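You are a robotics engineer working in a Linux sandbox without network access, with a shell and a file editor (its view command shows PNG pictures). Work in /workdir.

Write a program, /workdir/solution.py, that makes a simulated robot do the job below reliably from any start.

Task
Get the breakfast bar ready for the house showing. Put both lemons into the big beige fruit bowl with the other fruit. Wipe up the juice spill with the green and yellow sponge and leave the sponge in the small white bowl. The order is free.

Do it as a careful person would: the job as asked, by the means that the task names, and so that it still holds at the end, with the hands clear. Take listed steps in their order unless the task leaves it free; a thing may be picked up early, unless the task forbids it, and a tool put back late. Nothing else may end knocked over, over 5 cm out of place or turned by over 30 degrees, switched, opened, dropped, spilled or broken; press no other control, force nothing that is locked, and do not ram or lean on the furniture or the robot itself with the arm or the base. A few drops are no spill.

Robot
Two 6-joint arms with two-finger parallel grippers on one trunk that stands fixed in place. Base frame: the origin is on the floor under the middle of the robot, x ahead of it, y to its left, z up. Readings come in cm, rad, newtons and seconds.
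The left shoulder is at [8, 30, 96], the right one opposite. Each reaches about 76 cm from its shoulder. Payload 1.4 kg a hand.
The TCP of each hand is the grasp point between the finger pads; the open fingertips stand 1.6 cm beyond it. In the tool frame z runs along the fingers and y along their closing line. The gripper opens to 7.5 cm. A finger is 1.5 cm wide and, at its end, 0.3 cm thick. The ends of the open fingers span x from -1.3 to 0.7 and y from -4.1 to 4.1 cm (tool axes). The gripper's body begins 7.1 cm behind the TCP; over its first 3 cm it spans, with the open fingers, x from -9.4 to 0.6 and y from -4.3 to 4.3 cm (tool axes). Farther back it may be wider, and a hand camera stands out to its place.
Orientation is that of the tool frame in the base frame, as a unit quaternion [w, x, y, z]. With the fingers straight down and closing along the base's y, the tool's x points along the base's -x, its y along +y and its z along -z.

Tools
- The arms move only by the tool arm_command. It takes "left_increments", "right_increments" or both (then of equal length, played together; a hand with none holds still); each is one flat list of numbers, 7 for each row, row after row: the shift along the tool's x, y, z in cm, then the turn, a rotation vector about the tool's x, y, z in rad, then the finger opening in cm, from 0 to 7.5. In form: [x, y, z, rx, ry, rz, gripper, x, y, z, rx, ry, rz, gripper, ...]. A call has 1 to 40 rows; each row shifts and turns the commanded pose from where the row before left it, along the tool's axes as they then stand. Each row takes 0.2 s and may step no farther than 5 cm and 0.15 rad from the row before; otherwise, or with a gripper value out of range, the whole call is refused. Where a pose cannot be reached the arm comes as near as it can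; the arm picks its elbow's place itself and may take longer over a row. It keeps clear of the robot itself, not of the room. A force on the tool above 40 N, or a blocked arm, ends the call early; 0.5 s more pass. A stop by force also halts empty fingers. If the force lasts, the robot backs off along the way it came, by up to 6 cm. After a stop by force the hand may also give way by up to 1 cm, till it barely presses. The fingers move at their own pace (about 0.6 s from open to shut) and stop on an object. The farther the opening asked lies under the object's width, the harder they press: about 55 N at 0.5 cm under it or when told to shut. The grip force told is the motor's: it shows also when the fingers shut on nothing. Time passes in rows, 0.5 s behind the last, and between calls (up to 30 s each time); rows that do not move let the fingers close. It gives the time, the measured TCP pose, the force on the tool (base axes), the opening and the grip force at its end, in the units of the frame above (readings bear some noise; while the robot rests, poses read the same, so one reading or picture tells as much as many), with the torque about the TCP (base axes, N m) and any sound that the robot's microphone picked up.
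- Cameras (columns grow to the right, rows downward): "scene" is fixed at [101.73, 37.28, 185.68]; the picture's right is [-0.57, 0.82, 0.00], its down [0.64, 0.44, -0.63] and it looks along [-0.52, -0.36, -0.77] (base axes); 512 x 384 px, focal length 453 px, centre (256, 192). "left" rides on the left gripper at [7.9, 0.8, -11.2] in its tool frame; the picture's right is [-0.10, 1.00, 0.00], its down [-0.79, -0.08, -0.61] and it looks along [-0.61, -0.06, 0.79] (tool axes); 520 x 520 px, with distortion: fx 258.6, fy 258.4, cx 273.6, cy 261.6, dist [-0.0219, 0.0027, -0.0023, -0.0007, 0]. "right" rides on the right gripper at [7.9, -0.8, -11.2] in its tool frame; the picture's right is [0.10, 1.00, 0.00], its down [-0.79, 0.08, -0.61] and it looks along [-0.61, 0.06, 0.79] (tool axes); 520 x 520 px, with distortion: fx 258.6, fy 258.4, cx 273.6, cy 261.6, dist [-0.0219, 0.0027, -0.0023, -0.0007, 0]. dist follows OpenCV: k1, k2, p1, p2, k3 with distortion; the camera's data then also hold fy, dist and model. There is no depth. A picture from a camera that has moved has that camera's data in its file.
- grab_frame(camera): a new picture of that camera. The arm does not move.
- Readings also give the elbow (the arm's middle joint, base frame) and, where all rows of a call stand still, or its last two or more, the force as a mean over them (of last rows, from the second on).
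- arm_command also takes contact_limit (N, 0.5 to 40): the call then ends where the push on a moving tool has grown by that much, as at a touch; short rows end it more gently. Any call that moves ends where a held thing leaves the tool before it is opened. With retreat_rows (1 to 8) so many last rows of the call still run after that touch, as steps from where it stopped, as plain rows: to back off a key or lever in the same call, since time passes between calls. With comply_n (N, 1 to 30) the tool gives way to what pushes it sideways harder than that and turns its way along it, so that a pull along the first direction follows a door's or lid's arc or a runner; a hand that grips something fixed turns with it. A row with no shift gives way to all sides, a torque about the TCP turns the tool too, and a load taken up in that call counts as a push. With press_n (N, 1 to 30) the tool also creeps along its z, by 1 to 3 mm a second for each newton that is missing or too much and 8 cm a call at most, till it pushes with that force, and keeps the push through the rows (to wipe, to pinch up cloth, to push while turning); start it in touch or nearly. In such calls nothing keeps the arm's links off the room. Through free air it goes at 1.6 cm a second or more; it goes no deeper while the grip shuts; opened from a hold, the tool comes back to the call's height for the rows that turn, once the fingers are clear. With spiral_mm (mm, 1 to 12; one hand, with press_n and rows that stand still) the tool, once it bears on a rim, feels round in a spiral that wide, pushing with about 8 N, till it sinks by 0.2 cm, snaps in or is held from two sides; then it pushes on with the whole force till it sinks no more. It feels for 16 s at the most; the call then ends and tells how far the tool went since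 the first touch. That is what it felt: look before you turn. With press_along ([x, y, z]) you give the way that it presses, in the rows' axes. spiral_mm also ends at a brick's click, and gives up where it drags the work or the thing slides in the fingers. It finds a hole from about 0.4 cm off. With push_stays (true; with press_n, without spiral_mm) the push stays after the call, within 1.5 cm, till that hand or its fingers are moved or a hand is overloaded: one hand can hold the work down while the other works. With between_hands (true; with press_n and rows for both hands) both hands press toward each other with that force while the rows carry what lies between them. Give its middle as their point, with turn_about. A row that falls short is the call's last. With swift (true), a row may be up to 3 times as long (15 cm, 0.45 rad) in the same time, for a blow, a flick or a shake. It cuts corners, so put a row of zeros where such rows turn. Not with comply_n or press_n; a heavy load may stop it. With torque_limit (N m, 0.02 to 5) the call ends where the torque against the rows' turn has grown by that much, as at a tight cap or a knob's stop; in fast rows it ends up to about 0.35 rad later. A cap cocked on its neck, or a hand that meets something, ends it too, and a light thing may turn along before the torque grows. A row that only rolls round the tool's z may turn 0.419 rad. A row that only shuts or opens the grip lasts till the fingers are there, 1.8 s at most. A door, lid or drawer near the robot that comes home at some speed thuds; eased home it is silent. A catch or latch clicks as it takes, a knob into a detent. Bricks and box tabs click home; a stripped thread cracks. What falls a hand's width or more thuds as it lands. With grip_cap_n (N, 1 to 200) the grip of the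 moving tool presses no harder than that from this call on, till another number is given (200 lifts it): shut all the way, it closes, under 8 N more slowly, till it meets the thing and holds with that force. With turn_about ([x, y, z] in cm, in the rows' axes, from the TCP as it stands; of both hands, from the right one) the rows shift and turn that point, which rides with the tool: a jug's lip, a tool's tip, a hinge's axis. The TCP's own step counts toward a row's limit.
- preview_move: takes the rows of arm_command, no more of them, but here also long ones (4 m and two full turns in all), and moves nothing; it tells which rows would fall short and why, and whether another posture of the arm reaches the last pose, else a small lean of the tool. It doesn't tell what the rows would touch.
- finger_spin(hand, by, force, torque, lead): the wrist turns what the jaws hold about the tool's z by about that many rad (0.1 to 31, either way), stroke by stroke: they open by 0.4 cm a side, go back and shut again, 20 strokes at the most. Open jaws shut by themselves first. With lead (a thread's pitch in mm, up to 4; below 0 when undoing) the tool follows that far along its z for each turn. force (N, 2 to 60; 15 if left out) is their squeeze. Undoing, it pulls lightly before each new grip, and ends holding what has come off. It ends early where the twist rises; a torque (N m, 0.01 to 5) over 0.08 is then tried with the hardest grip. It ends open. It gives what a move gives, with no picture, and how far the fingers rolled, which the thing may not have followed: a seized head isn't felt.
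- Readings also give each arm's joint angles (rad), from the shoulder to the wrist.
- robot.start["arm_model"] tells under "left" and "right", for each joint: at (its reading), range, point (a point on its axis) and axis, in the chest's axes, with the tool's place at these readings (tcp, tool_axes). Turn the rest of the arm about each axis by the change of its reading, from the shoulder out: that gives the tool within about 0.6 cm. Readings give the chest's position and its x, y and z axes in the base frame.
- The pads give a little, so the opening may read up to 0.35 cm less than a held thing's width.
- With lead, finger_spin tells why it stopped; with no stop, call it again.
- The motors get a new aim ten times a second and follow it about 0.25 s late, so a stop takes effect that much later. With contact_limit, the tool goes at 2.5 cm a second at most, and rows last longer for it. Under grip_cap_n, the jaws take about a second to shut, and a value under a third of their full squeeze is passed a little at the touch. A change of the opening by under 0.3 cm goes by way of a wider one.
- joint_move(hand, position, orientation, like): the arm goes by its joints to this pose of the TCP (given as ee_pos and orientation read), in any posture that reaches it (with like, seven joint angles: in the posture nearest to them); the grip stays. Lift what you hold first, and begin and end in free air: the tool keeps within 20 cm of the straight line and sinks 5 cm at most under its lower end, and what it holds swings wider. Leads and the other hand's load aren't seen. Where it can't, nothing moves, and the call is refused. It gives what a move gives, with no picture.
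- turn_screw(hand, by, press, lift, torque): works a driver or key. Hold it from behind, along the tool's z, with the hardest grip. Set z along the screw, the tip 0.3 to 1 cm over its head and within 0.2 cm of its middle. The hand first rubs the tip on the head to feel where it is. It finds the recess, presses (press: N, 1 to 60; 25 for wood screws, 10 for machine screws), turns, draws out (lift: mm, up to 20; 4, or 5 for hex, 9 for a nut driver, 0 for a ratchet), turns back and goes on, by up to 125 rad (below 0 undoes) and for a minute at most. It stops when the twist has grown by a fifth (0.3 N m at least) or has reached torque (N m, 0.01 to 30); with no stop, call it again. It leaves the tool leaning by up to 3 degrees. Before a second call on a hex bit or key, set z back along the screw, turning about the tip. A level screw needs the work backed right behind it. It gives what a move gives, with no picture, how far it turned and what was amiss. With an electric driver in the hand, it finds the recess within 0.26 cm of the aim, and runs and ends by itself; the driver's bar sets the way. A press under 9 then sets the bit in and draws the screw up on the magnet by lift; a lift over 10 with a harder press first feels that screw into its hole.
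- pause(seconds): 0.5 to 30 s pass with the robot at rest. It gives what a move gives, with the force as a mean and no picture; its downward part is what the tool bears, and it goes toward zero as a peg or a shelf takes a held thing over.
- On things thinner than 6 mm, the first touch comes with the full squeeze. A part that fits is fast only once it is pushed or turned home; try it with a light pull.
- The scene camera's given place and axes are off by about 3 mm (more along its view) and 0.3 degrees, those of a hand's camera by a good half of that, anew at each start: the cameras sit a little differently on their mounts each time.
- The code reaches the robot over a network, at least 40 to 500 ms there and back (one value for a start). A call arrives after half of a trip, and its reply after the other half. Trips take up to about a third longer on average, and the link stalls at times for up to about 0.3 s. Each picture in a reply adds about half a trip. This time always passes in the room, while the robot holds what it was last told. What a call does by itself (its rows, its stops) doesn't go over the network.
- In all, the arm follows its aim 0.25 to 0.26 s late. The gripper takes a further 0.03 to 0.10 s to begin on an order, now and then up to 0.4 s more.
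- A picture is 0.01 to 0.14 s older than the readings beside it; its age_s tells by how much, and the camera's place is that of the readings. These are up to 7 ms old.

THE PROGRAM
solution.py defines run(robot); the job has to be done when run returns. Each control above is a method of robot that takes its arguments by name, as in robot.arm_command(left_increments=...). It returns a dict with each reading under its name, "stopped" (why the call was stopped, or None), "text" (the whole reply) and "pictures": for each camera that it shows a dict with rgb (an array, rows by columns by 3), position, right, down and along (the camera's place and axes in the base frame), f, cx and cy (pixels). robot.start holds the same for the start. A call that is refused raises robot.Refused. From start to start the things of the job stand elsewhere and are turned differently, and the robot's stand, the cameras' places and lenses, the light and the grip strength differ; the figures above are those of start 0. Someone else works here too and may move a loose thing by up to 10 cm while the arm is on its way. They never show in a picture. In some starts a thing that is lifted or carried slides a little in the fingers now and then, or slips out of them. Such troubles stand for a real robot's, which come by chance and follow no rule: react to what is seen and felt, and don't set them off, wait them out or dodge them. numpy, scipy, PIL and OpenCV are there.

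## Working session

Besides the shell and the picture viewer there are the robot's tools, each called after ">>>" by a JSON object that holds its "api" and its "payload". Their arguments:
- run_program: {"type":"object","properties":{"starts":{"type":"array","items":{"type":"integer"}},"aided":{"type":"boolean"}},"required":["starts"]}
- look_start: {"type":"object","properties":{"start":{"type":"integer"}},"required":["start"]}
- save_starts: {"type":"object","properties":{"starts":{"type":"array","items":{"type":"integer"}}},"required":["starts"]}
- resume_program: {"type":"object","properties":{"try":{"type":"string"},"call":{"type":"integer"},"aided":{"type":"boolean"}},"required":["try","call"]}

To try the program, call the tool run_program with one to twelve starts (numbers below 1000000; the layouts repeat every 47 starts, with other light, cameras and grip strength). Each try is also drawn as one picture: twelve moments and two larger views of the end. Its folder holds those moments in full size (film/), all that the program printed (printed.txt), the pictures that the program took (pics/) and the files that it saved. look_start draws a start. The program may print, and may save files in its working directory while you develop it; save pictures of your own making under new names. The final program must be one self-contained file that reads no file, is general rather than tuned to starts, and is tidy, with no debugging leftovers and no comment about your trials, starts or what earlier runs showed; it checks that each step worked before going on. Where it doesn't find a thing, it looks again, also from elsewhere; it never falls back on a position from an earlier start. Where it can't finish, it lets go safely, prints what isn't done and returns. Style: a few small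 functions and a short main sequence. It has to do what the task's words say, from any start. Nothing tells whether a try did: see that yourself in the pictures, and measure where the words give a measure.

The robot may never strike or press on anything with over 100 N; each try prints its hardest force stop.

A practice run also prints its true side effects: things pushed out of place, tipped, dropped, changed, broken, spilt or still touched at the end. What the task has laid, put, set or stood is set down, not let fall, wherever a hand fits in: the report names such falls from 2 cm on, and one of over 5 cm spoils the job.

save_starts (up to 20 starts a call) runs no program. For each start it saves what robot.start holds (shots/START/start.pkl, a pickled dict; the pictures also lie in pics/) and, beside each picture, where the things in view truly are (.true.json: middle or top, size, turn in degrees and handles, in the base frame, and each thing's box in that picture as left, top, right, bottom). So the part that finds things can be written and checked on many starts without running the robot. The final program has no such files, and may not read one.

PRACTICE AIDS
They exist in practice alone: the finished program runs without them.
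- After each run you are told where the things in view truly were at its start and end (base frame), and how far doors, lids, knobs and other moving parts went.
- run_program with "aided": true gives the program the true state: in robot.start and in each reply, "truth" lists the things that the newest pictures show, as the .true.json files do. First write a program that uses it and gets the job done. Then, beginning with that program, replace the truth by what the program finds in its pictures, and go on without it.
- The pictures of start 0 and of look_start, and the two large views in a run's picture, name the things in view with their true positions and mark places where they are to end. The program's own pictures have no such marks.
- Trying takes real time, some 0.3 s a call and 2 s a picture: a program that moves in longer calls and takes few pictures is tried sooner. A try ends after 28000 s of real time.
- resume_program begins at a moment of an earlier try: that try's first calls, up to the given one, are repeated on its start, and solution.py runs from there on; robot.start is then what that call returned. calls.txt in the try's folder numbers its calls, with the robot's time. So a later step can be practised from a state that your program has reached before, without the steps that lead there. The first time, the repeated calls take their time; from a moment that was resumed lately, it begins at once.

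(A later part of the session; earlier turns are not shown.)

View /tmp/m.png

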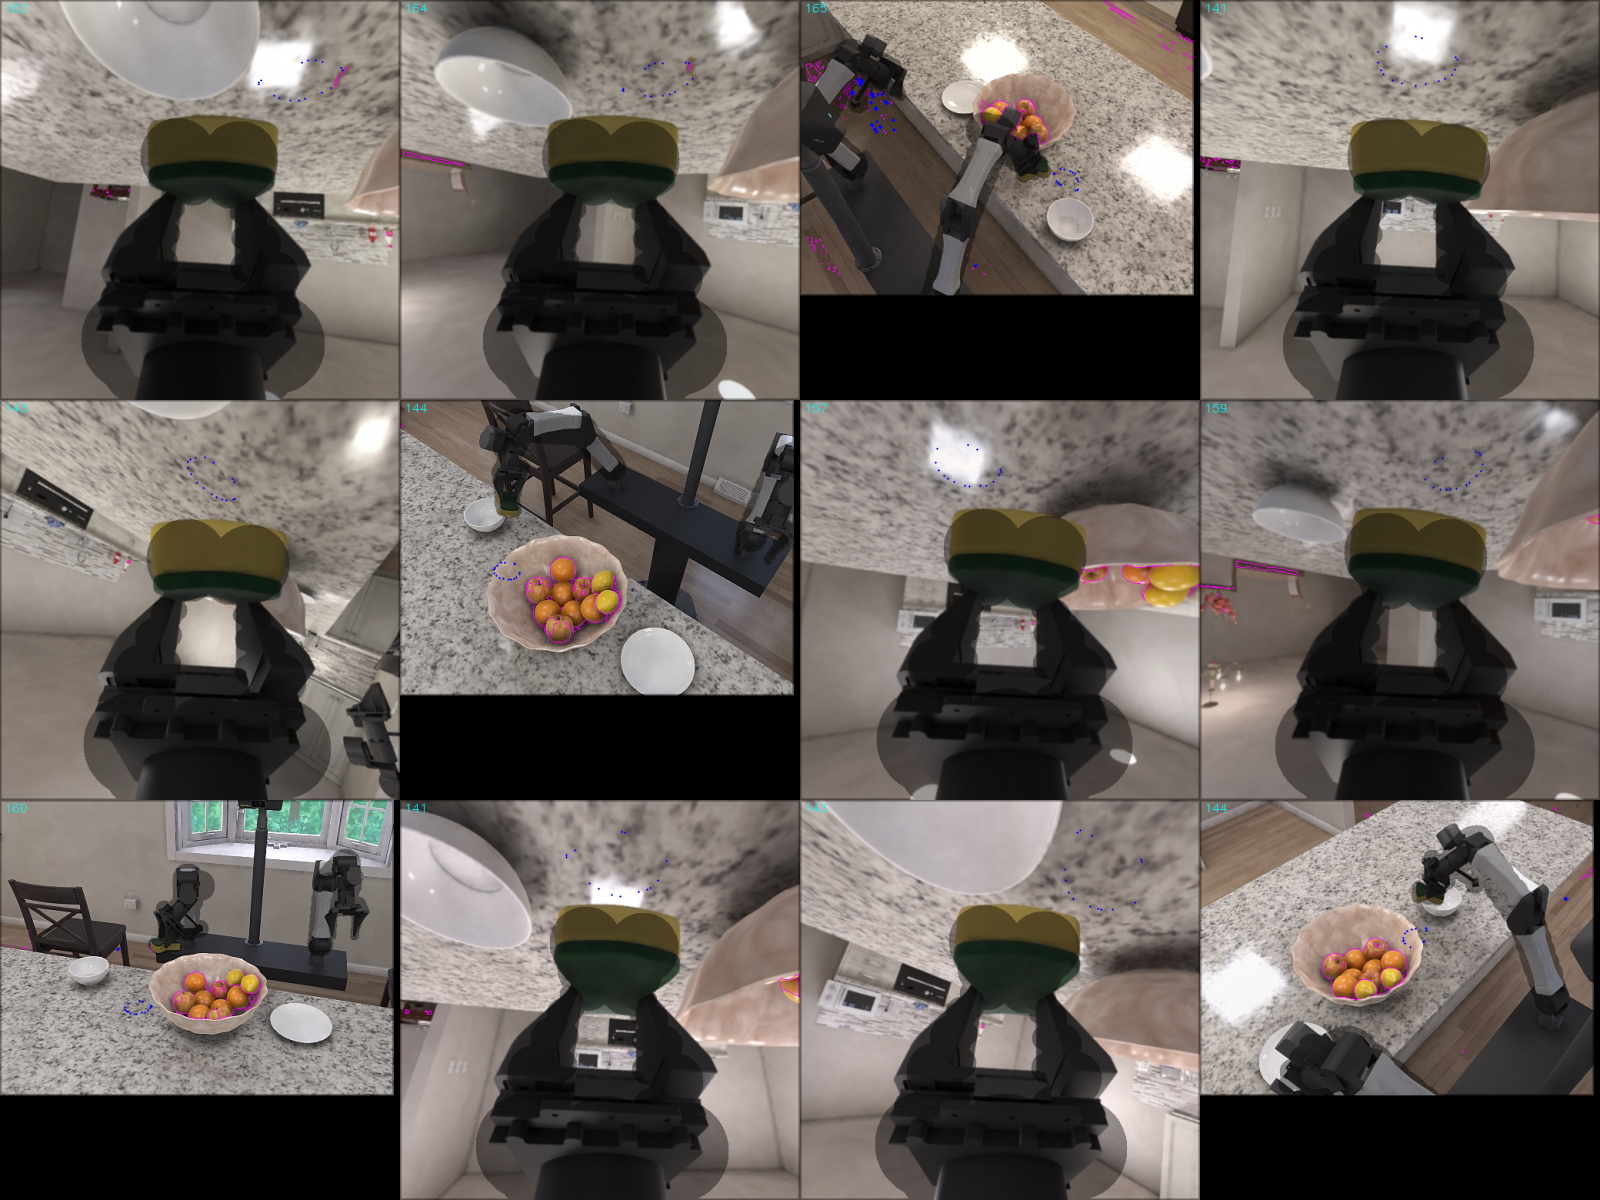

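View /workdir/start0/pics/000_scene.png

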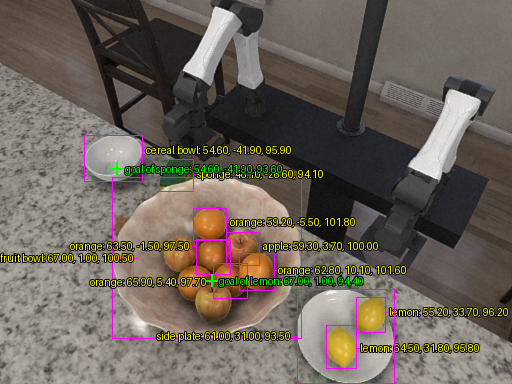

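```bash
cd /workdir; ls dev runs; sed -n 1,380p dev/main.py
```

```text
dev:
a_core.py
b_exp.py
b_sponge.py
b_task.py
build.sh
fake.py
fit.py
harvest.py
kin.py
main.py
mont.py
old
reg.py
replay.py
scene.py
shape.py
show.sh
z_debug.py

runs:
002_start0
003_start1
003_start14
004_start10
004_start13
004_start2
004_start3
005_start0
005_start5
006_start0
006_start5
007_start5
008_start0
008_start5
009_start3
009_start5
010_start3
011_start11
011_start13
011_start3
011_start7
"""Put both lemons into the fruit bowl, wipe up the juice, leave the sponge in the small bowl.

Lengths are in cm and angles in rad. A pose is a 4 x 4 matrix, a ball is (x, y, z, radius).
Each arm learns its own joint errors by matching the granite's grain between its hand camera
and the scene camera. Every move is checked against a model of what stands on the bar.
"""
from collections import namedtuple
from contextlib import suppress
from functools import lru_cache

import cv2
import numpy as np
from scipy import ndimage
from scipy.linalg import block_diag
from scipy.optimize import least_squares
from scipy.spatial import ConvexHull
from scipy.spatial.distance import cdist
from scipy.spatial.transform import Rotation

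norm = np.linalg.norm

# The bar's height and the sizes of the things; a dish is its wall as (radius, height).
TOP = 92.5
WALLS = {
    "fruit bowl": np.array([(0, 1.1), (5.4, 1.2), (10.5, 4), (13, 6.5), (15.4, 10), (17, 13.3), (18.2, 15.7)]),
    "small bowl": np.array([(0, 0.5), (3, 0.6), (4.9, 1.7), (6.4, 4), (7.35, 6.7)]),
    "plate": np.array([(0, 0.3), (5, 0.4), (9.9, 1.9)]),
}
FRUIT_RADIUS = 3.65
LEMON_RADIUS = 2.9
SPONGE_HALF = np.array([4.65, 3.15, 1.58])

# The arm's joints are base, shoulder, elbow, wrist pitch, wrist yaw and roll.
UPPER_ARM, FOREARM, ELBOW_BEND, WRIST = 26.41, 25.23, 0.239, 7.37
WRIST_TO_TCP = np.array([4.41, 0, 16.64])
JOINT_MIN = np.array([-2.0, -1.4, 0.45, -1.5, -1.4, -2.0])
JOINT_MAX = np.array([2.0, 2.0, 2.9, 1.52, 1.4, 2.0])
JOINT_PLAY = np.array([0.003, 0.002, 0.002, 0.004, 0.005, 0.005])
CAMERA = np.array([7.9, 0, -11.2])
FINGERS_DOWN = np.diag([-1.0, 1, -1])
OPEN = 7.5

UP = np.array([0, 0, 1.0])
RING = np.array([(np.cos(a), np.sin(a), 0) for a in np.arange(48) * np.pi / 24])


class Trouble(Exception):
    """A step that did not work."""


# ---------------------------------------------------------------- geometry

def pose(position, axes=np.eye(3)):
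    position = np.asarray(position, float)
    result = np.zeros(np.broadcast_shapes(position.shape[:-1], axes.shape[:-2]) + (4, 4))
    result[..., :3, :3], result[..., :3, 3], result[..., 3, 3] = axes, position, 1
    return result


def turn(order, angles):
    return Rotation.from_euler(order, angles).as_matrix()


def placed(poses, points):
    """Points or balls given in a pose's own frame, in the outer frame."""
    moved = points[:, :3] @ poses[..., :3, :3].swapaxes(-1, -2) + poses[..., None, :3, 3]
    return np.concatenate([moved, np.broadcast_to(points[:, 3:], moved.shape[:-2] + points[:, 3:].shape)], -1)


def backed(poses, distance):
    """Tool poses drawn back by a distance, half upward and half along the fingers."""
    return pose(distance * unit(UP - poses[..., :3, 2])) @ poses


def grid(*axes):
    return np.stack(np.meshgrid(*axes, indexing="ij"), -1).reshape(-1, len(axes)).astype(float)


def span(half, step):
    return np.arange(-int(half / step), int(half / step) + 1) * step


def unit(vectors):
    return vectors / (norm(vectors, axis=-1, keepdims=True) + 1e-9)


def lack(values, wanted):
    return np.maximum(wanted - values, 0)


def cheapest(costs, trouble):
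    """The indices of the choices with a finite cost, cheapest first."""
    if not np.isfinite(costs).any():
        raise Trouble(trouble)
    return np.argsort(costs)[:np.isfinite(costs).sum()]


def barred(impossible):
    return np.where(impossible, np.inf, 0)


@lru_cache
def wall_table(name):
    """Distances to a dish's wall by height and radius, in steps of 1 mm."""
    corners = np.rint(10 * WALLS[name]).astype(np.int32)
    return ndimage.distance_transform_edt(cv2.polylines(np.ones((400, 400), np.uint8), [corners], False, 0)) / 10 - 0.3


def wall_distance(name, offsets):
    """Distance to a dish's wall from points given relative to the middle of its foot."""
    cells = np.rint(10 * np.array([offsets[..., 2], np.hypot(offsets[..., 0], offsets[..., 1])]))
    return wall_table(name)[tuple(cells.clip(0, 399).astype(int))]


# What is picked up: points of its skin, balls that fill it, and the opening asked to hold it.
Shape = namedtuple("Shape", "name skin balls grip")
LEMON = Shape("lemon",
              np.vstack([RING[::3, ::-1] * radius + [side * x, 0, 0] for side in (-1, 1) for x, radius in
                         [(0.3, 2.85), (1, 2.8), (1.8, 2.5), (2.5, 2), (3.2, 1.3), (3.6, 0.6), (4, 0.3)]]),
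              np.array([(0, 0, 0, LEMON_RADIUS), (-1.4, 0, 0, 2.3), (1.4, 0, 0, 2.3)]), 0.0)
SPONGE = Shape("sponge",
               np.vstack([grid([-1, 1], [-1, 1], [-1, 1]) * (SPONGE_HALF - cut) for cut in ([0.5, 0, 0], [0, 0.5, 0])]),
               grid([-3.2, 0, 3.2], [-1.7, 1.7], [0], [1.55]), 4.0)


def hand_balls(opening):
    """The fingers, gripper body, wrist and hand camera in the tool frame."""
    finger = np.array([(0.3, 0.2, 1.2, 0.4), (-0.9, 0.2, 1.2, 0.4), (0, 0.45, -0.5, 0.6), (-1.3, 0.3, -0.5, 0.5),
                       (-0.2, 0.7, -2.2, 0.8), (-2, 0.5, -2.2, 0.6), (-0.4, 0.95, -4, 1), (-2.7, 0.6, -4, 0.8),
                       (-0.5, 1.2, -6, 1.2), (-3.5, 0.9, -6, 1.1), (-7, 0.8, -7, 1.2)]) + [0, opening / 2, 0, 0]
    body = grid([-1.1, -4.4, -7.8], [-2.8, 0, 2.8], [-8.6], [1.9])
    wrist = [(-4.4, 0, -12.5, 3.3), (-4.4, 0, -17, 3.5), (-4.4, 0, -23, 4.5)]
    camera = [(1, 0, -11.5, 1.1), (3, 0, -11.5, 1.1), (5, 0, -11.7, 1.1), (8.5, 0, -12, 2.4)]
    return np.vstack([finger, finger * [1, -1, 1, 1], body, wrist, camera])


def links(q):
    """Shoulder, elbow and both wrist joints, relative to the arm's base."""
    reach, height, points = 2.0, 0.0 * q[..., 0], []
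    for length, angle in ((0, 0), (UPPER_ARM, q[..., 1]), (FOREARM, q[..., 1:3].sum(-1) - ELBOW_BEND),
                          (WRIST, q[..., 1:4].sum(-1))):
        reach, height = reach + length * np.sin(angle), height + length * np.cos(angle)
        points.append(np.stack([reach * np.cos(q[..., 0]), reach * np.sin(q[..., 0]), height], -1))
    return points


def forward(q):
    """Tool poses relative to the arm's base for joint angles."""
    flat = q.reshape(-1, 6)
    axes = turn("Z", flat[:, :1]) @ turn("YXZ", np.c_[flat[:, 1:4].sum(1) - np.pi, flat[:, 4:]]) @ FINGERS_DOWN
    return pose(links(flat)[-1] + axes @ WRIST_TO_TCP, axes).reshape(q.shape[:-1] + (4, 4))


def inverse(poses):
    """Joint angles for tool poses; the elbow comes out straight where a pose is too far."""
    x, y, z = np.moveaxis(poses[..., :3, 3] - poses[..., :3, :3] @ WRIST_TO_TCP, -1, 0)
    base = np.arctan2(y, x)
    level = (poses[..., 0, :3] + 1j * poses[..., 1, :3]) * np.exp(-1j * base)[..., None]
    pitch = np.pi - np.arctan2(level[..., 2].real, -poses[..., 2, 2])
    wrist = z + 1j * (np.hypot(x, y) - 2) - WRIST * np.exp(1j * pitch)
    elbow = np.arccos(np.clip((abs(wrist) ** 2 - UPPER_ARM ** 2 - FOREARM ** 2) / (2 * UPPER_ARM * FOREARM), -1, 1))
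    shoulder = np.angle(wrist / (UPPER_ARM + FOREARM * np.exp(1j * elbow)))
    yaw, roll = np.arcsin(level[..., 2].imag.clip(-1, 1)), np.arctan2(-level[..., 0].imag, level[..., 1].imag)
    return np.stack([base, shoulder, elbow + ELBOW_BEND, pitch - shoulder - elbow - ELBOW_BEND, yaw, roll], -1)


# ---------------------------------------------------------------- pictures

class View:
    """A picture with its camera, its colour masks and its edges."""

    def __init__(self, picture):
        f = picture["f"]
        self.lens = np.array([[f, 0, picture["cx"]], [0, picture.get("fy", f), picture["cy"]], [0, 0, 1]])
        axes = np.array([picture["right"], picture["down"], picture["along"]]).T
        self.pose = pose(picture["position"], Rotation.from_matrix(axes).as_matrix())
        self.rgb = cv2.undistort(picture["rgb"], self.lens, np.array(picture.get("dist", [0.0] * 5)))
        self.free = np.pad(np.ones(np.subtract(self.rgb.shape[:2], 4), np.uint8), 2)
        _, tint, light = cv2.split(cv2.cvtColor(self.rgb, cv2.COLOR_RGB2HSV))
        pale = tint <= max(70, np.percentile(tint, 60))
        grey = np.median(self.rgb[pale & (light >= np.median(light))], 0)
        even = cv2.GaussianBlur((self.rgb / np.maximum(grey, 1)).astype(np.float32), (0, 0), 0.7)
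        self.masks = colour_masks(even)
        slope = (cv2.Sobel(even, -1, 1, 0) + 1j * cv2.Sobel(even, -1, 0, 1)) / 8
        self.edges = (ndimage.gaussian_filter((slope ** 2).sum(-1), 1)
                      / (ndimage.gaussian_filter((abs(slope) ** 2).sum(-1), 1) + 0.002))

    @property
    def eye(self):
        return self.pose[:3, 3]

    def project(self, points):
        seen = (points - self.eye) @ (self.pose[:3, :3] @ self.lens.T)
        return seen[..., :2] / np.maximum(seen[..., 2:], 1e-3)

    def rays(self, pixels):
        return unit(np.insert(pixels, 2, 1, -1) @ (self.pose[:3, :3] @ np.linalg.inv(self.lens)).T)

    def on_counter(self, pixels):
        rays = self.rays(pixels)
        return self.eye + rays * (TOP - self.eye[2]) / np.minimum(rays[..., 2:], -1e-3)

    def at(self, image, points):
        """An image's values where the points appear; zero outside the picture."""
        pixels = np.rint(self.project(points)).astype(int)
        within = ((pixels >= 0) & (pixels < image.shape[1::-1])).all(-1)
        return image[pixels[..., 1] * within, pixels[..., 0] * within] * within

    def sees(self, bar, points):
        return (self.at(self.free, points) > 0) & ~bar.hides(self.eye, points)

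    def blank_out(self, balls):
        depths = (balls[:, :3] - self.eye) @ self.pose[:3, 2]
        for pixel, radius, depth in zip(self.project(balls[:, :3]), balls[:, 3], depths):
            if depth > radius + 3.5:
                cv2.circle(self.free, pixel.astype(int).tolist(), int(self.lens[0, 0] * radius / depth) + 4, 0, -1)
        return self

    def edge_fit(self, curves):
        """For each point of closed curves, how well an edge runs along it (-1 to 1)."""
        pixels = self.project(curves) @ [1, 1j]
        heading = np.angle(np.roll(pixels, 1, -1) - np.roll(pixels, -1, -1))
        return -(self.at(self.edges, curves) * np.exp(-2j * heading)).real


def colour_masks(even):
    """Masks of the things in a picture that is balanced on the grey of the room."""
    hue, tint, light = cv2.split(cv2.cvtColor(even, cv2.COLOR_RGB2HSV))

    def colour(first, last, least_tint, least_light):
        return (hue > first) & (hue < last) & (tint > least_tint) & (light > least_light)

    green = ndimage.binary_opening(colour(100, 175, 0.25, 0.15), iterations=2)
    sponge = ndimage.binary_propagation(green, mask=colour(42, 175, 0.25, 0.12) | colour(100, 175, 0.1, 0.3))
    white = (ndimage.morphological_gradient(light, 5) < 0.12) & (tint < 0.2) & (light > 0.45)
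    return {"sponge": ndimage.binary_fill_holes(sponge),
            "lemon": ndimage.binary_fill_holes(colour(41, 65, 0.4, 0.2) & ~sponge),
            "fruit": ndimage.binary_fill_holes(tint > 0.36),
            "spill": colour(15, 38, 0.28, 0.3), "glare": (light > 1.2) & (tint < 0.2),
            "fruit bowl": colour(0, 40, 0.06, 0.6), "small bowl": white | sponge, "plate": white}


def grain(rgb, size):
    grey = np.log(cv2.cvtColor(rgb, cv2.COLOR_RGB2GRAY).astype(np.float32) + 20)
    return (cv2.GaussianBlur(grey, (0, 0), size) - cv2.GaussianBlur(grey, (0, 0), 4 * size)).clip(-0.15, 0.15)


def match_grain(bar, view, search, half=26):
    """Points of the counter as the scene camera has them, and their pixels in a hand's picture."""
    ground = view.on_counter(np.indices(view.free.shape, float)[::-1].transpose(1, 2, 0))
    expected = grain(cv2.remap(bar.scene.rgb, bar.scene.project(ground).astype(np.float32), None, cv2.INTER_CUBIC), 2)
    actual = np.pad(grain(view.rgb, 2), search)
    near = norm(ground - view.eye, axis=-1) < 3.5 * (view.eye[2] - TOP)
    pairs, spots = [], grid(*(range(half, size - half, 20) for size in near.shape)).astype(int)
    points = ground[tuple(spots.T)]
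    for v, u in spots[view.sees(bar, points) & bar.scene.sees(bar, points)]:
        patch = expected[v - half:v + half + 1, u - half:u + half + 1]
        if near[v, u] and patch.std() > 0.01:
            window = actual[v - half:v + half + 2 * search + 1, u - half:u + half + 2 * search + 1]
            _, score, _, best = cv2.minMaxLoc(cv2.matchTemplate(window, patch, cv2.TM_CCOEFF_NORMED))
            if score > 0.55 and 0 < min(best) and max(best) < 2 * search:
                pairs.append([(u, v), (u + best[0] - search, v + best[1] - search)])
    if len(pairs) < 25:
        return None
    pairs = np.array(pairs, float)
    pairs = pairs[cv2.findHomography(pairs[:, 0], pairs[:, 1], cv2.RANSAC, 2.5)[1].ravel() > 0]
    return (view.on_counter(pairs[:, 0]), pairs[:, 1]) if len(pairs) >= 25 else None


def counter_edges(scene):
    """The lines that bound the speckled counter top, as (outward normal, offset)."""
    speckled = ndimage.binary_opening(ndimage.median_filter(abs(grain(scene.rgb, 1))[::2, ::2], 11) > 0.025, iterations=6)
    labels, _ = ndimage.label(speckled)
    pixels = np.argwhere(labels == np.bincount(labels[speckled], minlength=1).argmax())[:, ::-1] * 2.0
    return ConvexHull(scene.on_counter(pixels)[:, :2]).equations


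# ---------------------------------------------------------------- the bar

class Bar:
    """The counter, the places of the things on it as last seen, and the arms at it."""

    def __init__(self, robot):
        self.robot = robot
        self.scene = View(robot.start["pictures"]["scene"])
        self.edges = counter_edges(self.scene)
        self.arms = [Arm(robot, self, name) for name in ("right", "left")]
        self.dishes = {}
        self.loose = {"lemon": [], "sponge": []}
        self.fruit = np.zeros((0, 4))
        self.spill = np.zeros((0, 3))
        self.last_seen = {}
        self.wiped = False

    def clearance(self, balls, floor=TOP):
        """The least gap between each set of balls and the things."""
        points = balls[..., :3].reshape(-1, 3)
        things = np.vstack([self.fruit] + [placed(at, shape.balls) for shape in (LEMON, SPONGE) for at in self.loose[shape.name]])
        gaps = [points[:, 2] - floor, (cdist(things[:, :3], points) - things[:, 3:]).min(0, initial=99)]
        gaps += [wall_distance(name, points - foot) for name, foot in self.dishes.items()]
        return (np.min(gaps, 0).reshape(balls.shape[:-1]) - balls[..., 3]).min(-1)

    def headroom(self, balls):
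        """How far each set of balls stays above anything that may stand unseen on the counter."""
        return (balls[..., 2] - balls[..., 3]).min(-1) - TOP - (7 if "fruit bowl" in self.dishes else 17)

    def inland(self, points):
        """How far points lie within the counter's edges."""
        return -(points[..., :2] @ self.edges[:, :2].T + self.edges[:, 2]).max(-1)

    def inside(self, name, points):
        offsets, wall = points - self.dishes[name], WALLS[name]
        return norm(offsets[..., :2], axis=-1) < np.interp(offsets[..., 2], wall[1:, 1], wall[1:, 0])

    def hides(self, eye, points):
        """Whether a dish's wall lies between the eye and each point."""
        hidden = np.zeros(np.broadcast_shapes(eye.shape, points.shape)[:-1], bool)
        for name in self.dishes:
            within = self.inside(name, points)
            hidden |= within & (points[..., 2] < TOP + 0.2)
            for height in WALLS[name][2:, 1]:
                part = ((TOP + height - points[..., 2:]) / np.maximum(eye[..., 2:] - points[..., 2:], 0.1)).clip(0, 1)
                hidden |= self.inside(name, points + part * (eye - points)) != within
        return hidden

    def scene_view(self):
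        view = View(self.robot.grab_frame(camera="scene")["pictures"]["scene"])
        return view.blank_out(np.vstack([arm.all_balls() for arm in self.arms]))

    def use(self, arm):
        """Make an arm the working one; the other gets out of its way."""
        if arm is not self.arm:
            self.arm.park()
            self.arm = arm

    def look_at(self, point, radius=10, count=2):
        """Pictures of a place by the scene camera and by the hand that is nearer or holds something."""
        if not self.arm.held:
            self.use(min(self.arms, key=lambda arm: norm(point - arm.base) - 10 * (arm is self.arm)))
        return self.arm.look_at(point, radius, count) + [self.scene_view()]


# ---------------------------------------------------------------- the arms

class Arm:
    """One arm: its calibrated kinematics, its moves, its camera and what it holds."""

    def __init__(self, robot, bar, name):
        self.robot, self.bar, self.name = robot, bar, name
        self.side = 1 if name == "left" else -1
        self.base = np.add(robot.start["chest position"], [6, 30 * self.side, 0])
        self.errors = np.zeros(18)  # joint offsets, base shift, camera shift on its mount, present joint play
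        self.doubt = np.diag([0.015, 0.015, 0.015, 0.07, 0.03, 0.07, 2.5, 2.5, 0.7, 0.12, 0.12, 0.2]) ** 2
        self.grip = OPEN
        self.held = self.hold = self.taken_at = None  # a shape, its pose in the tool frame, the grasp's pose
        self.read(robot.start)

    @property
    def calibrated(self):
        return self.doubt[5, 5] < 0.02 ** 2

    def read(self, reply):
        j = reply[self.name + "_joint angles"]
        self.q = np.array([-self.side * j[0], j[1], j[3], j[4], self.side * (j[5] - np.pi / 2), self.side * j[6]])
        self.opening = reply[self.name + "_opening"]
        self.gripping = self.opening > 3 and reply[self.name + "_grasp_force"] > 2

    def tool(self, q=None):
        q = self.q if q is None else q
        return pose(self.base + self.errors[6:9]) @ forward(q + self.errors[:6] + self.errors[12:])

    def joints(self, poses):
        return inverse(pose(-self.base - self.errors[6:9]) @ poses) - self.errors[:6] - self.errors[12:]

    def reaches(self, poses, spare=1.0):
        """Whether each pose lies within the joints' ranges and keeps the camera off the upper arm."""
        q, margin = self.joints(poses), spare * np.array([0, 0, 0.15, 0.05, 0, 0.03])
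        camera = placed(poses, CAMERA[None])[..., 0, :] - self.base
        outward = camera[..., 0] * np.cos(q[..., 0]) + camera[..., 1] * np.sin(q[..., 0]) - 2
```

```bash
cd /workdir; sed -n 380,720p dev/main.py
```

```text
        outward = camera[..., 0] * np.cos(q[..., 0]) + camera[..., 1] * np.sin(q[..., 0]) - 2
        off_upper_arm = outward * np.cos(q[..., 1]) - camera[..., 2] * np.sin(q[..., 1])
        return ((q > JOINT_MIN + margin) & (q < JOINT_MAX - margin)).all(-1) & (off_upper_arm > 9)

    def attitudes(self, point, step):
        """Tool axes to try at a point: leaning outward, leaning aside and rolled."""
        x, y, _ = point - self.base
        angles = grid(-np.arange(0, 1.4, step / 2), span(0.75, step), span(2, step))
        return turn("Z", np.arctan2(y, x)) @ turn("YXZ", angles) @ FINGERS_DOWN

    def load(self):
        return placed(self.hold, self.held.balls) if self.held else np.zeros((0, 4))

    def balls(self):
        return np.vstack([hand_balls(self.opening), self.load()])

    def all_balls(self):
        joints = np.array(links(self.q + self.errors[:6])) + self.base + self.errors[6:9]
        limbs = np.linspace(joints[:-1], joints[1:], 8).reshape(-1, 3)
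        return np.vstack([placed(self.tool(), self.balls()), np.insert(limbs, 3, 4.5, 1)])

    def order(self, rows):
        return {self.name + "_increments": np.ravel(rows).tolist()}

    def send(self, rows, **options):
        """Play rows; a lost load, a stop or a shortfall is trouble."""
        reply = self.robot.arm_command(**self.order(rows), **options)
        self.read(self.robot.pause(seconds=1.5) if reply["stopped"] else reply)
        if self.held and not self.gripping:
            name, self.held = self.held.name, None
            self.bar.last_seen[name] = [np.append(self.tool()[:2, 3], TOP)]
            raise Trouble(f"the {name} slipped out of the fingers")
        if reply["stopped"] or "out of reach" in reply["text"]:
            raise Trouble(reply["stopped"] or "a pose was out of reach")

        self.grip = opening
        self.robot.arm_command(**self.order([0, 0, 0, 0, 0, 0, opening]), grip_cap_n=30)
        self.read(self.robot.pause(seconds=1.0))

    def rows(self, path, step=3.0):
        """Rows of at most so many cm that lead through joint angles."""
        rows = []
        for start, goal in zip([self.q, *path], path):
            shifts, turns = increments(np.linspace(start, goal, 9))
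            count = 8 * max(norm(shifts, axis=1).max() / step, norm(turns, axis=1).max() / 0.135)
            rows += [[*shift, *twist, self.grip] for shift, twist in zip(*increments(np.linspace(start, goal, int(count) + 2)))]
        return rows

    def follow(self, path, step=3.0, **options):
        rows = self.rows(path, step)
        for first in range(0, len(rows), 40):
            self.send(rows[first:first + 40], **options)

    def reach(self, goal, limit=9.0, step=1.0):
        """Go straight to a near pose, and aim again while the soft joints miss it by less than a limit."""
        q = self.joints(goal).clip(JOINT_MIN, JOINT_MAX)
        for gain in (1, 0.8, 0.8):
            self.follow([self.q + gain * (q - self.q)], step)
            miss = norm((goal - self.tool())[:3, 3])
            if not 0.2 + 0.03 * limit < miss < limit:
                break
        return miss

    def travel(self, goal):
        """Go to a pose by the best of many trial paths: short, clear of everything, a load over the counter."""
        random = np.random.default_rng(0)
        ends = np.array([self.q, self.joints(goal)])
        detours = random.normal([0, -0.2, -0.1, 0, 0, 0], [0.15, 0.25, 0.3, 0.25, 0.1, 0.1], (300, 2, 6))
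        vias = ends + random.uniform(0, 0.4, (300, 2, 1)) * (ends[::-1] - ends) + detours * np.linspace([[0]], [[1.3]], 300)
        corners = np.insert(vias.clip(JOINT_MIN + 0.06, JOINT_MAX - 0.06), [0, 2], ends, 1)
        poses = self.tool(np.linspace(corners[:, :-1], corners[:, 1:], 14, axis=2).reshape(300, -1, 6))
        balls = placed(poses, self.balls())
        gaps = self.bar.clearance(balls)
        tolls = 1 + lack(gaps, 3.5) ** 2 + 0.5 * lack(self.bar.headroom(balls), 1) + 100 * ~self.reaches(poses, 0)
        if self.held:
            tolls += 0.3 * lack(self.bar.inland(poses[..., :3, 3]), 10)
        lengths = norm(np.diff(balls[..., :3], axis=1), axis=-1).max(-1)
        costs = (lengths * tolls[:, 1:]).sum(1) + barred(gaps.min(1) < min(gaps[0, 0], gaps[0, -1], 1.5) - 0.3)
        self.follow(corners[cheapest(costs, "there is no clear way for the arm")[0], 1:])
        self.errors[12:] = 0

    def rise(self):
        """Bring a hand that hangs beside the counter up above it, with a step aside if it is cramped."""
        if self.tool()[2, 3] > TOP + 8:
            return
        for ahead, outward in grid([0, 2, 4], [0, 4, 8, -4]):
            aside = pose([ahead, outward * self.side, 0]) @ self.tool()
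            axes = turn("ZY", grid(self.joints(aside)[:1], -np.arange(0.1, 1, 0.1))) @ FINGERS_DOWN
            above = pose([*aside[:2, 3], TOP + 11], axes)
            rows = self.rows([self.joints(aside), self.joints(above[self.reaches(above).argmax()])])
            if "fall short" not in self.robot.preview_move(**self.order(rows))["text"]:
                return self.send(rows)
        raise Trouble(f"the {self.name} hand cannot be raised")

    def back_off(self):
        """Draw back from whatever is close, and open an empty hand."""
        if self.bar.clearance(placed(self.tool(), self.balls())) < 2.5:
            self.reach(backed(self.tool(), 5))
        if not self.held and self.grip < OPEN:
            self.set_grip(OPEN)

    def park(self):
        rest = np.array([0.25 * self.side, -0.25, 1.45, 1.35, 0, 0])
        if norm(self.q - rest) > 0.15:
            self.travel(self.tool(rest))

    def look(self):
        """A hand picture whose camera pose, like the arm's model, is corrected by the counter's grain."""
        view = View(self.robot.grab_frame(camera=self.name)["pictures"][self.name])
        mount = np.linalg.inv(pose(self.base) @ forward(self.q)) @ view.pose
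        prior, spread = self.errors * (np.arange(18) < 12), block_diag(self.doubt, np.diag(JOINT_PLAY) ** 2)
        weights = np.linalg.inv(np.linalg.cholesky(spread))

        def misfit(errors, points, pixels):
            self.errors = errors.copy()
            view.pose = self.tool() @ pose(errors[9:12]) @ mount
            return np.r_[weights @ (errors - prior), 0.25 * (view.project(points) - pixels).ravel()]

        view.pose = self.tool() @ pose(prior[9:12]) @ mount
        view.blank_out(placed(self.tool(), hand_balls(self.opening)))
        for search in (14, 6) if self.calibrated else (52, 10):
            match = match_grain(self.bar, view, search) if view.eye[2] > TOP + 12 else None
            if match:
                fit = least_squares(misfit, self.errors, args=match, x_scale="jac")
                misfit(fit.x, *match)
                self.doubt = np.linalg.inv(fit.jac.T @ fit.jac)[:12, :12]
                note("calib", len(match[0]), 4 * fit.fun[18:].std(), norm(fit.fun[:18]))
        return view

    def viewpoints(self, point, radius):
        """Tool poses that show the surroundings of a point, the sides they look from, and their costs."""
        aims = unit(grid([0.1, -0.1] if self.held else [-0.1, -0.35], span(0.4, 0.2), [1])) * [[[20]], [[27]], [[35]]]
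        poses = (pose(point, self.attitudes(point, 0.28))[:, None] @ pose(-CAMERA - aims.reshape(-1, 3))).reshape(-1, 4, 4)
        poses, ring = poses[self.reaches(poses)], point + radius * RING[::6] + 0.1 * UP
        eyes = placed(poses, CAMERA[None])
        sides, rays = unit(eyes[:, 0] - point), (ring - eyes) @ poses[:, :3, :3] @ turn("Y", -0.66)
        up, across = rays[..., 0] / rays[..., 2], rays[..., 1] / rays[..., 2]
        framed = (up > (0.42 if self.held else 0.1)) & (up < 0.94) & (abs(across) < 0.85)
        costs = 1.5 * (self.bar.hides(eyes, ring) | ~framed).mean(1) - sides[:, 2]
        if self.held:
            costs += 0.1 * lack(self.bar.inland(poses[:, :3, 3]), 8) + 2 * lack(poses[:, 2, :3] @ self.hold[:3, 2], 1)
        return poses, sides, costs

    def look_at(self, point, radius, count):
        """Pictures from above of what lies within a radius of a point, each from another side."""
        poses, sides, costs = self.viewpoints(point, radius)
        q, views = self.joints(poses), []
        for _ in range(count):
            order = cheapest(costs + 0.05 * norm(q - self.q, axis=1), "there is no place to look from")[:3000]
            balls = placed(poses[order], self.balls())
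            chosen = order[np.minimum(self.bar.clearance(balls), self.bar.headroom(balls) + 2).clip(max=4).argmax()]
            note("look", point, "side", sides[chosen], costs[chosen])
            self.travel(poses[chosen])
            views.append(self.look().blank_out(placed(self.tool(), self.load() + [0, 0, 0, 0.4])))
            costs += 1.5 * lack(norm(sides - sides[chosen], axis=1), 0.6)
        return views


def increments(path):
    """The tool's own shifts and turns from each set of joint angles to the next."""
    poses = forward(path)
    moves = np.linalg.inv(poses[:-1]) @ poses[1:]
    return moves[:, :3, 3], Rotation.from_matrix(moves[:, :3, :3]).as_rotvec()


# ---------------------------------------------------------------- finding things

def bar_grid(heights, step):
    return grid(np.arange(20, 95, step), span(85, step), np.add(TOP, heights))


def share(bar, views, mask, points):
    """Of the views that see each point, the share that shows it in a thing's colour."""
    hits = np.array([view.at(view.masks[mask], points) for view in views])
    result, some = np.zeros(points.shape[:-1]), hits.any(0)
    seen = np.array([view.sees(bar, points[some]) & ~view.at(view.masks["glare"] & ~view.masks[mask], points[some])
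                     for view in views])
    result[some] = (hits[:, some] & seen).sum(0) / np.maximum(seen.sum(0), 1)
    return result


def find_rim(views, name, middles, least_score):
    """The foot of a dish whose rim shows as a round edge about its colour, near one of the middles; or None."""
    radius, height = WALLS[name][-1]
    middles = middles + height * UP
    for _ in range(2):
        inner = middles[:, None] + 0.8 * radius * RING[::4]
        colour = (sum(view.at(view.masks[name] & view.free, inner).sum(1) for view in views)
                  / (1 + sum(view.at(view.free, inner).sum(1) for view in views)))
        middles, colour = middles[colour > 0.25], colour[colour > 0.25]
        if not len(middles):
            return None
        rims = middles[:, None] + radius * RING
        seen = np.array([view.at(view.free, rims) for view in views])
        scores = (seen * [view.edge_fit(rims) for view in views]).sum((0, 2)) / (10 + seen.sum((0, 2))) + 0.3 * colour
        foot = middles[scores.argmax()] - height * UP
        middles = (middles[np.argsort(scores)[-40:], None] + grid(span(0.6, 0.2), span(0.6, 0.2), [0])).reshape(-1, 3)
    note("dish", name, foot, scores.max(), len(views))
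    return foot if scores.max() > least_score else None


def find_dish(bar, views, name):
    """Note a dish, near its known place or else anywhere; give its foot as a list of one or none."""
    known, foot = bar.dishes.get(name), None
    if known is not None:
        foot = find_rim(views, name, known + grid(span(1, 1), span(1, 1), [0]), 0.5)
    if foot is None:
        foot = find_rim(views, name, bar_grid([0], 1.0), 0.65)
    if foot is None:
        return []
    if known is None or name != "fruit bowl" or norm(foot - known) > 2:  # its wavy rim blurs smaller shifts
        bar.dishes[name] = foot
    return [bar.dishes[name]]


def find_balls(bar, views, mask, middles, radius):
    """Middles of round things, picked from candidates by their colour and their outline in all views."""
    middles = middles[share(bar, views, mask, middles) > 0.6]
    votes, counts = np.zeros(len(middles)), 6
    for view in views:
        sight = unit(middles - view.eye)[:, None]
        across = unit(np.cross(sight, view.pose[:3, 0]))
        ring = radius * (RING[::2, :1] * across + RING[::2, 1:2] * np.cross(sight, across))
        outline, inner = middles[:, None] + ring, middles[:, None] + 0.8 * ring
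        seen = view.sees(bar, outline)
        votes = votes + (seen * (view.edge_fit(outline) - 1.5 * ~view.at(view.masks[mask], inner))).sum(1)
        counts = counts + seen.sum(1)
    scores, found = votes / counts, []
    while len(scores) and scores.max() > 0.12:
        found.append(middles[scores.argmax()])
        note("ball", mask, found[-1], scores.max())
        scores[norm(middles - found[-1], axis=1) < 1.7 * radius] = 0
    return np.reshape(found, (-1, 3))


def fit_outline(bar, views, shape, guesses, play, others=(), tolerance=0.35):
    """The pose, near one of the guesses, at which a shape fills its outline in all views; or None.

    play is how freely it may shift and turn about its own axes; others are the middles of its likes.
    """
    middle, outlines = guesses[0][:3, 3], []
    for view in views:
        mask = view.masks[shape.name]
        pixels = np.argwhere(mask & ~ndimage.binary_erosion(mask) & (view.free > 0))[::2, ::-1].astype(float)
        rays = view.rays(pixels)
        misses = np.array([norm(np.cross(point - view.eye, rays), axis=1) for point in [middle, *others]])
        points = view.eye + rays * norm(middle - view.eye)
        keep = ((misses[0] < norm(shape.skin, axis=1).max() + 1.5) & (misses.argmin(0) == 0)
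                & ~bar.hides(view.eye, points + 0.15 * (points - middle) * [1, 1, 0]))
        outlines.append((view, pixels[keep] @ RING[:, :2].T, (middle - view.eye) @ view.pose[:3, 2] / view.lens[0, 0]))
    if sum(len(extents) for _, extents, _ in outlines) < 20:
        return None

    def moved(x, guess):
        return guess @ pose(x[:3] * play[:3], Rotation.from_rotvec(x[3:] * play[3:]).as_matrix())

    def misfit(x, guess):
        skin = placed(moved(x, guess), shape.skin)
        return np.concatenate([0.3 * x] + [scale * (0.5 + (extents - (view.project(skin) @ RING[:, :2].T).max(0)).max(1))
                                           for view, extents, scale in outlines])

    fits = [least_squares(misfit, np.zeros(6), args=(guess,), loss="soft_l1", f_scale=0.1, max_nfev=30) for guess in guesses]
    fit, guess = min(zip(fits, guesses), key=lambda pair: pair[0].cost)
    note("fit", shape.name, moved(fit.x, guess)[:3, 3], moved(fit.x, guess)[:3, 0], len(fit.fun), np.percentile(abs(fit.fun), [50, 70, 90]), fit.x * play)
    return moved(fit.x, guess) if np.percentile(abs(fit.fun), 70) < tolerance else None


def find_lemons(bar, views):
    """Poses of the lemons that lie on the counter or on the plate."""
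    middles = bar_grid([2.9, 3.6], 0.5)
    middles = find_balls(bar, views, "lemon", middles[~bar.inside("fruit bowl", middles + 2 * UP)], 3.0)[:2]
    fits = [fit_outline(bar, views, LEMON, pose(middle, turn("Z", [[0], [1], [2]])), [2, 2, 1, 0.01, 0.3, 2],
                        np.delete(middles, i, 0)) for i, middle in enumerate(middles)]
    return [pose(middle) if fit is None else fit for middle, fit in zip(middles, fits)]


def find_sponge(bar, views):
    """The pose of the sponge, on the counter or in the small bowl, as a list of one or none."""
    points = bar_grid([2 * SPONGE_HALF[2]], 0.4)
    if "small bowl" in bar.dishes:
        points[bar.inside("small bowl", points + 9 * UP), 2] += 2.4
    points = points[share(bar, views, "sponge", points) > 0.6]
    if len(points) < 60:
        return []
    points = points[norm(points - points[cdist(points, points).sum(0).argmin()], axis=1) < 7]
    (x, y), (length, width), angle = cv2.minAreaRect(points[:, :2].astype(np.float32))
    guess = pose([x, y, np.median(points[:, 2]) - SPONGE_HALF[2]], turn("Z", np.radians(angle + 90 * (width > length))))
    fit = fit_outline(bar, views, SPONGE, [guess], [2, 2, 0.3, 0.05, 0.05, 1])
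    return [guess if fit is None else fit]


def wet_points(bar, views):
    """Points of the counter that have the colour of juice."""
    points = bar_grid([0], 0.3)
    wet = (share(bar, views, "spill", points) > 0.55) & (bar.inland(points) > 1)
    return points[ndimage.binary_opening(wet.reshape(len(np.unique(points[:, 0])), -1), np.ones((2, 2))).ravel()]


def find_spill(bar, views):
    """The wet points about the largest puddle."""
    points = wet_points(bar, views)
    distances = cdist(points[::10], points)
    crowds = (distances < 2).sum(1)
    return points[distances[crowds.argmax()] < 10] if crowds.max(initial=0) > 40 else points[:0]


def find(bar, views, name):
    """Note a thing where the pictures show it; give its places."""
    if name in WALLS:
        places = find_dish(bar, views, name)
    elif name in bar.loose:
        bar.loose[name] = (find_lemons if name == "lemon" else find_sponge)(bar, views)
        places = [at[:3, 3] for at in bar.loose[name]]
    else:
        bar.spill = find_spill(bar, views)
        places = [bar.spill.mean(0)] if len(bar.spill) else []
        note("spill", len(bar.spill), places, np.ptp(bar.spill, axis=0) if places else "")
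    bar.last_seen[name] = places
    return places


def search(bar, name, count=2):
    """Pictures close on a thing: look where it was last seen or seems to be, then all over the bar."""
    places, visited = [*bar.last_seen.get(name, []), *grid([48, 68], [-25, 25, 0, -50, 50], [TOP])], []
    while places:
        place = places.pop(0)
        if sum(norm(place - other) < 4 for other in visited) < 2:
            visited.append(place)
            views = bar.look_at(place + (0.6 * WALLS[name][-1, 1] * UP if name in WALLS else 0), count=count)
            found = find(bar, views, name)
            if any(norm(point - place) < 7 for point in found):
                return views
            places[:0] = found
    raise Trouble(f"no {name} is to be seen")


def rest_heights(bar, points, radius, fruit):
    """Where a ball let down at each point first touches the fruit bowl or the fruit."""
    radii, heights = np.arange(0, WALLS["fruit bowl"][-1, 0], 0.1), np.arange(25, 0, -0.1)
    touching = wall_distance("fruit bowl", grid(radii, [0], heights)).reshape(len(radii), -1) < radius
```

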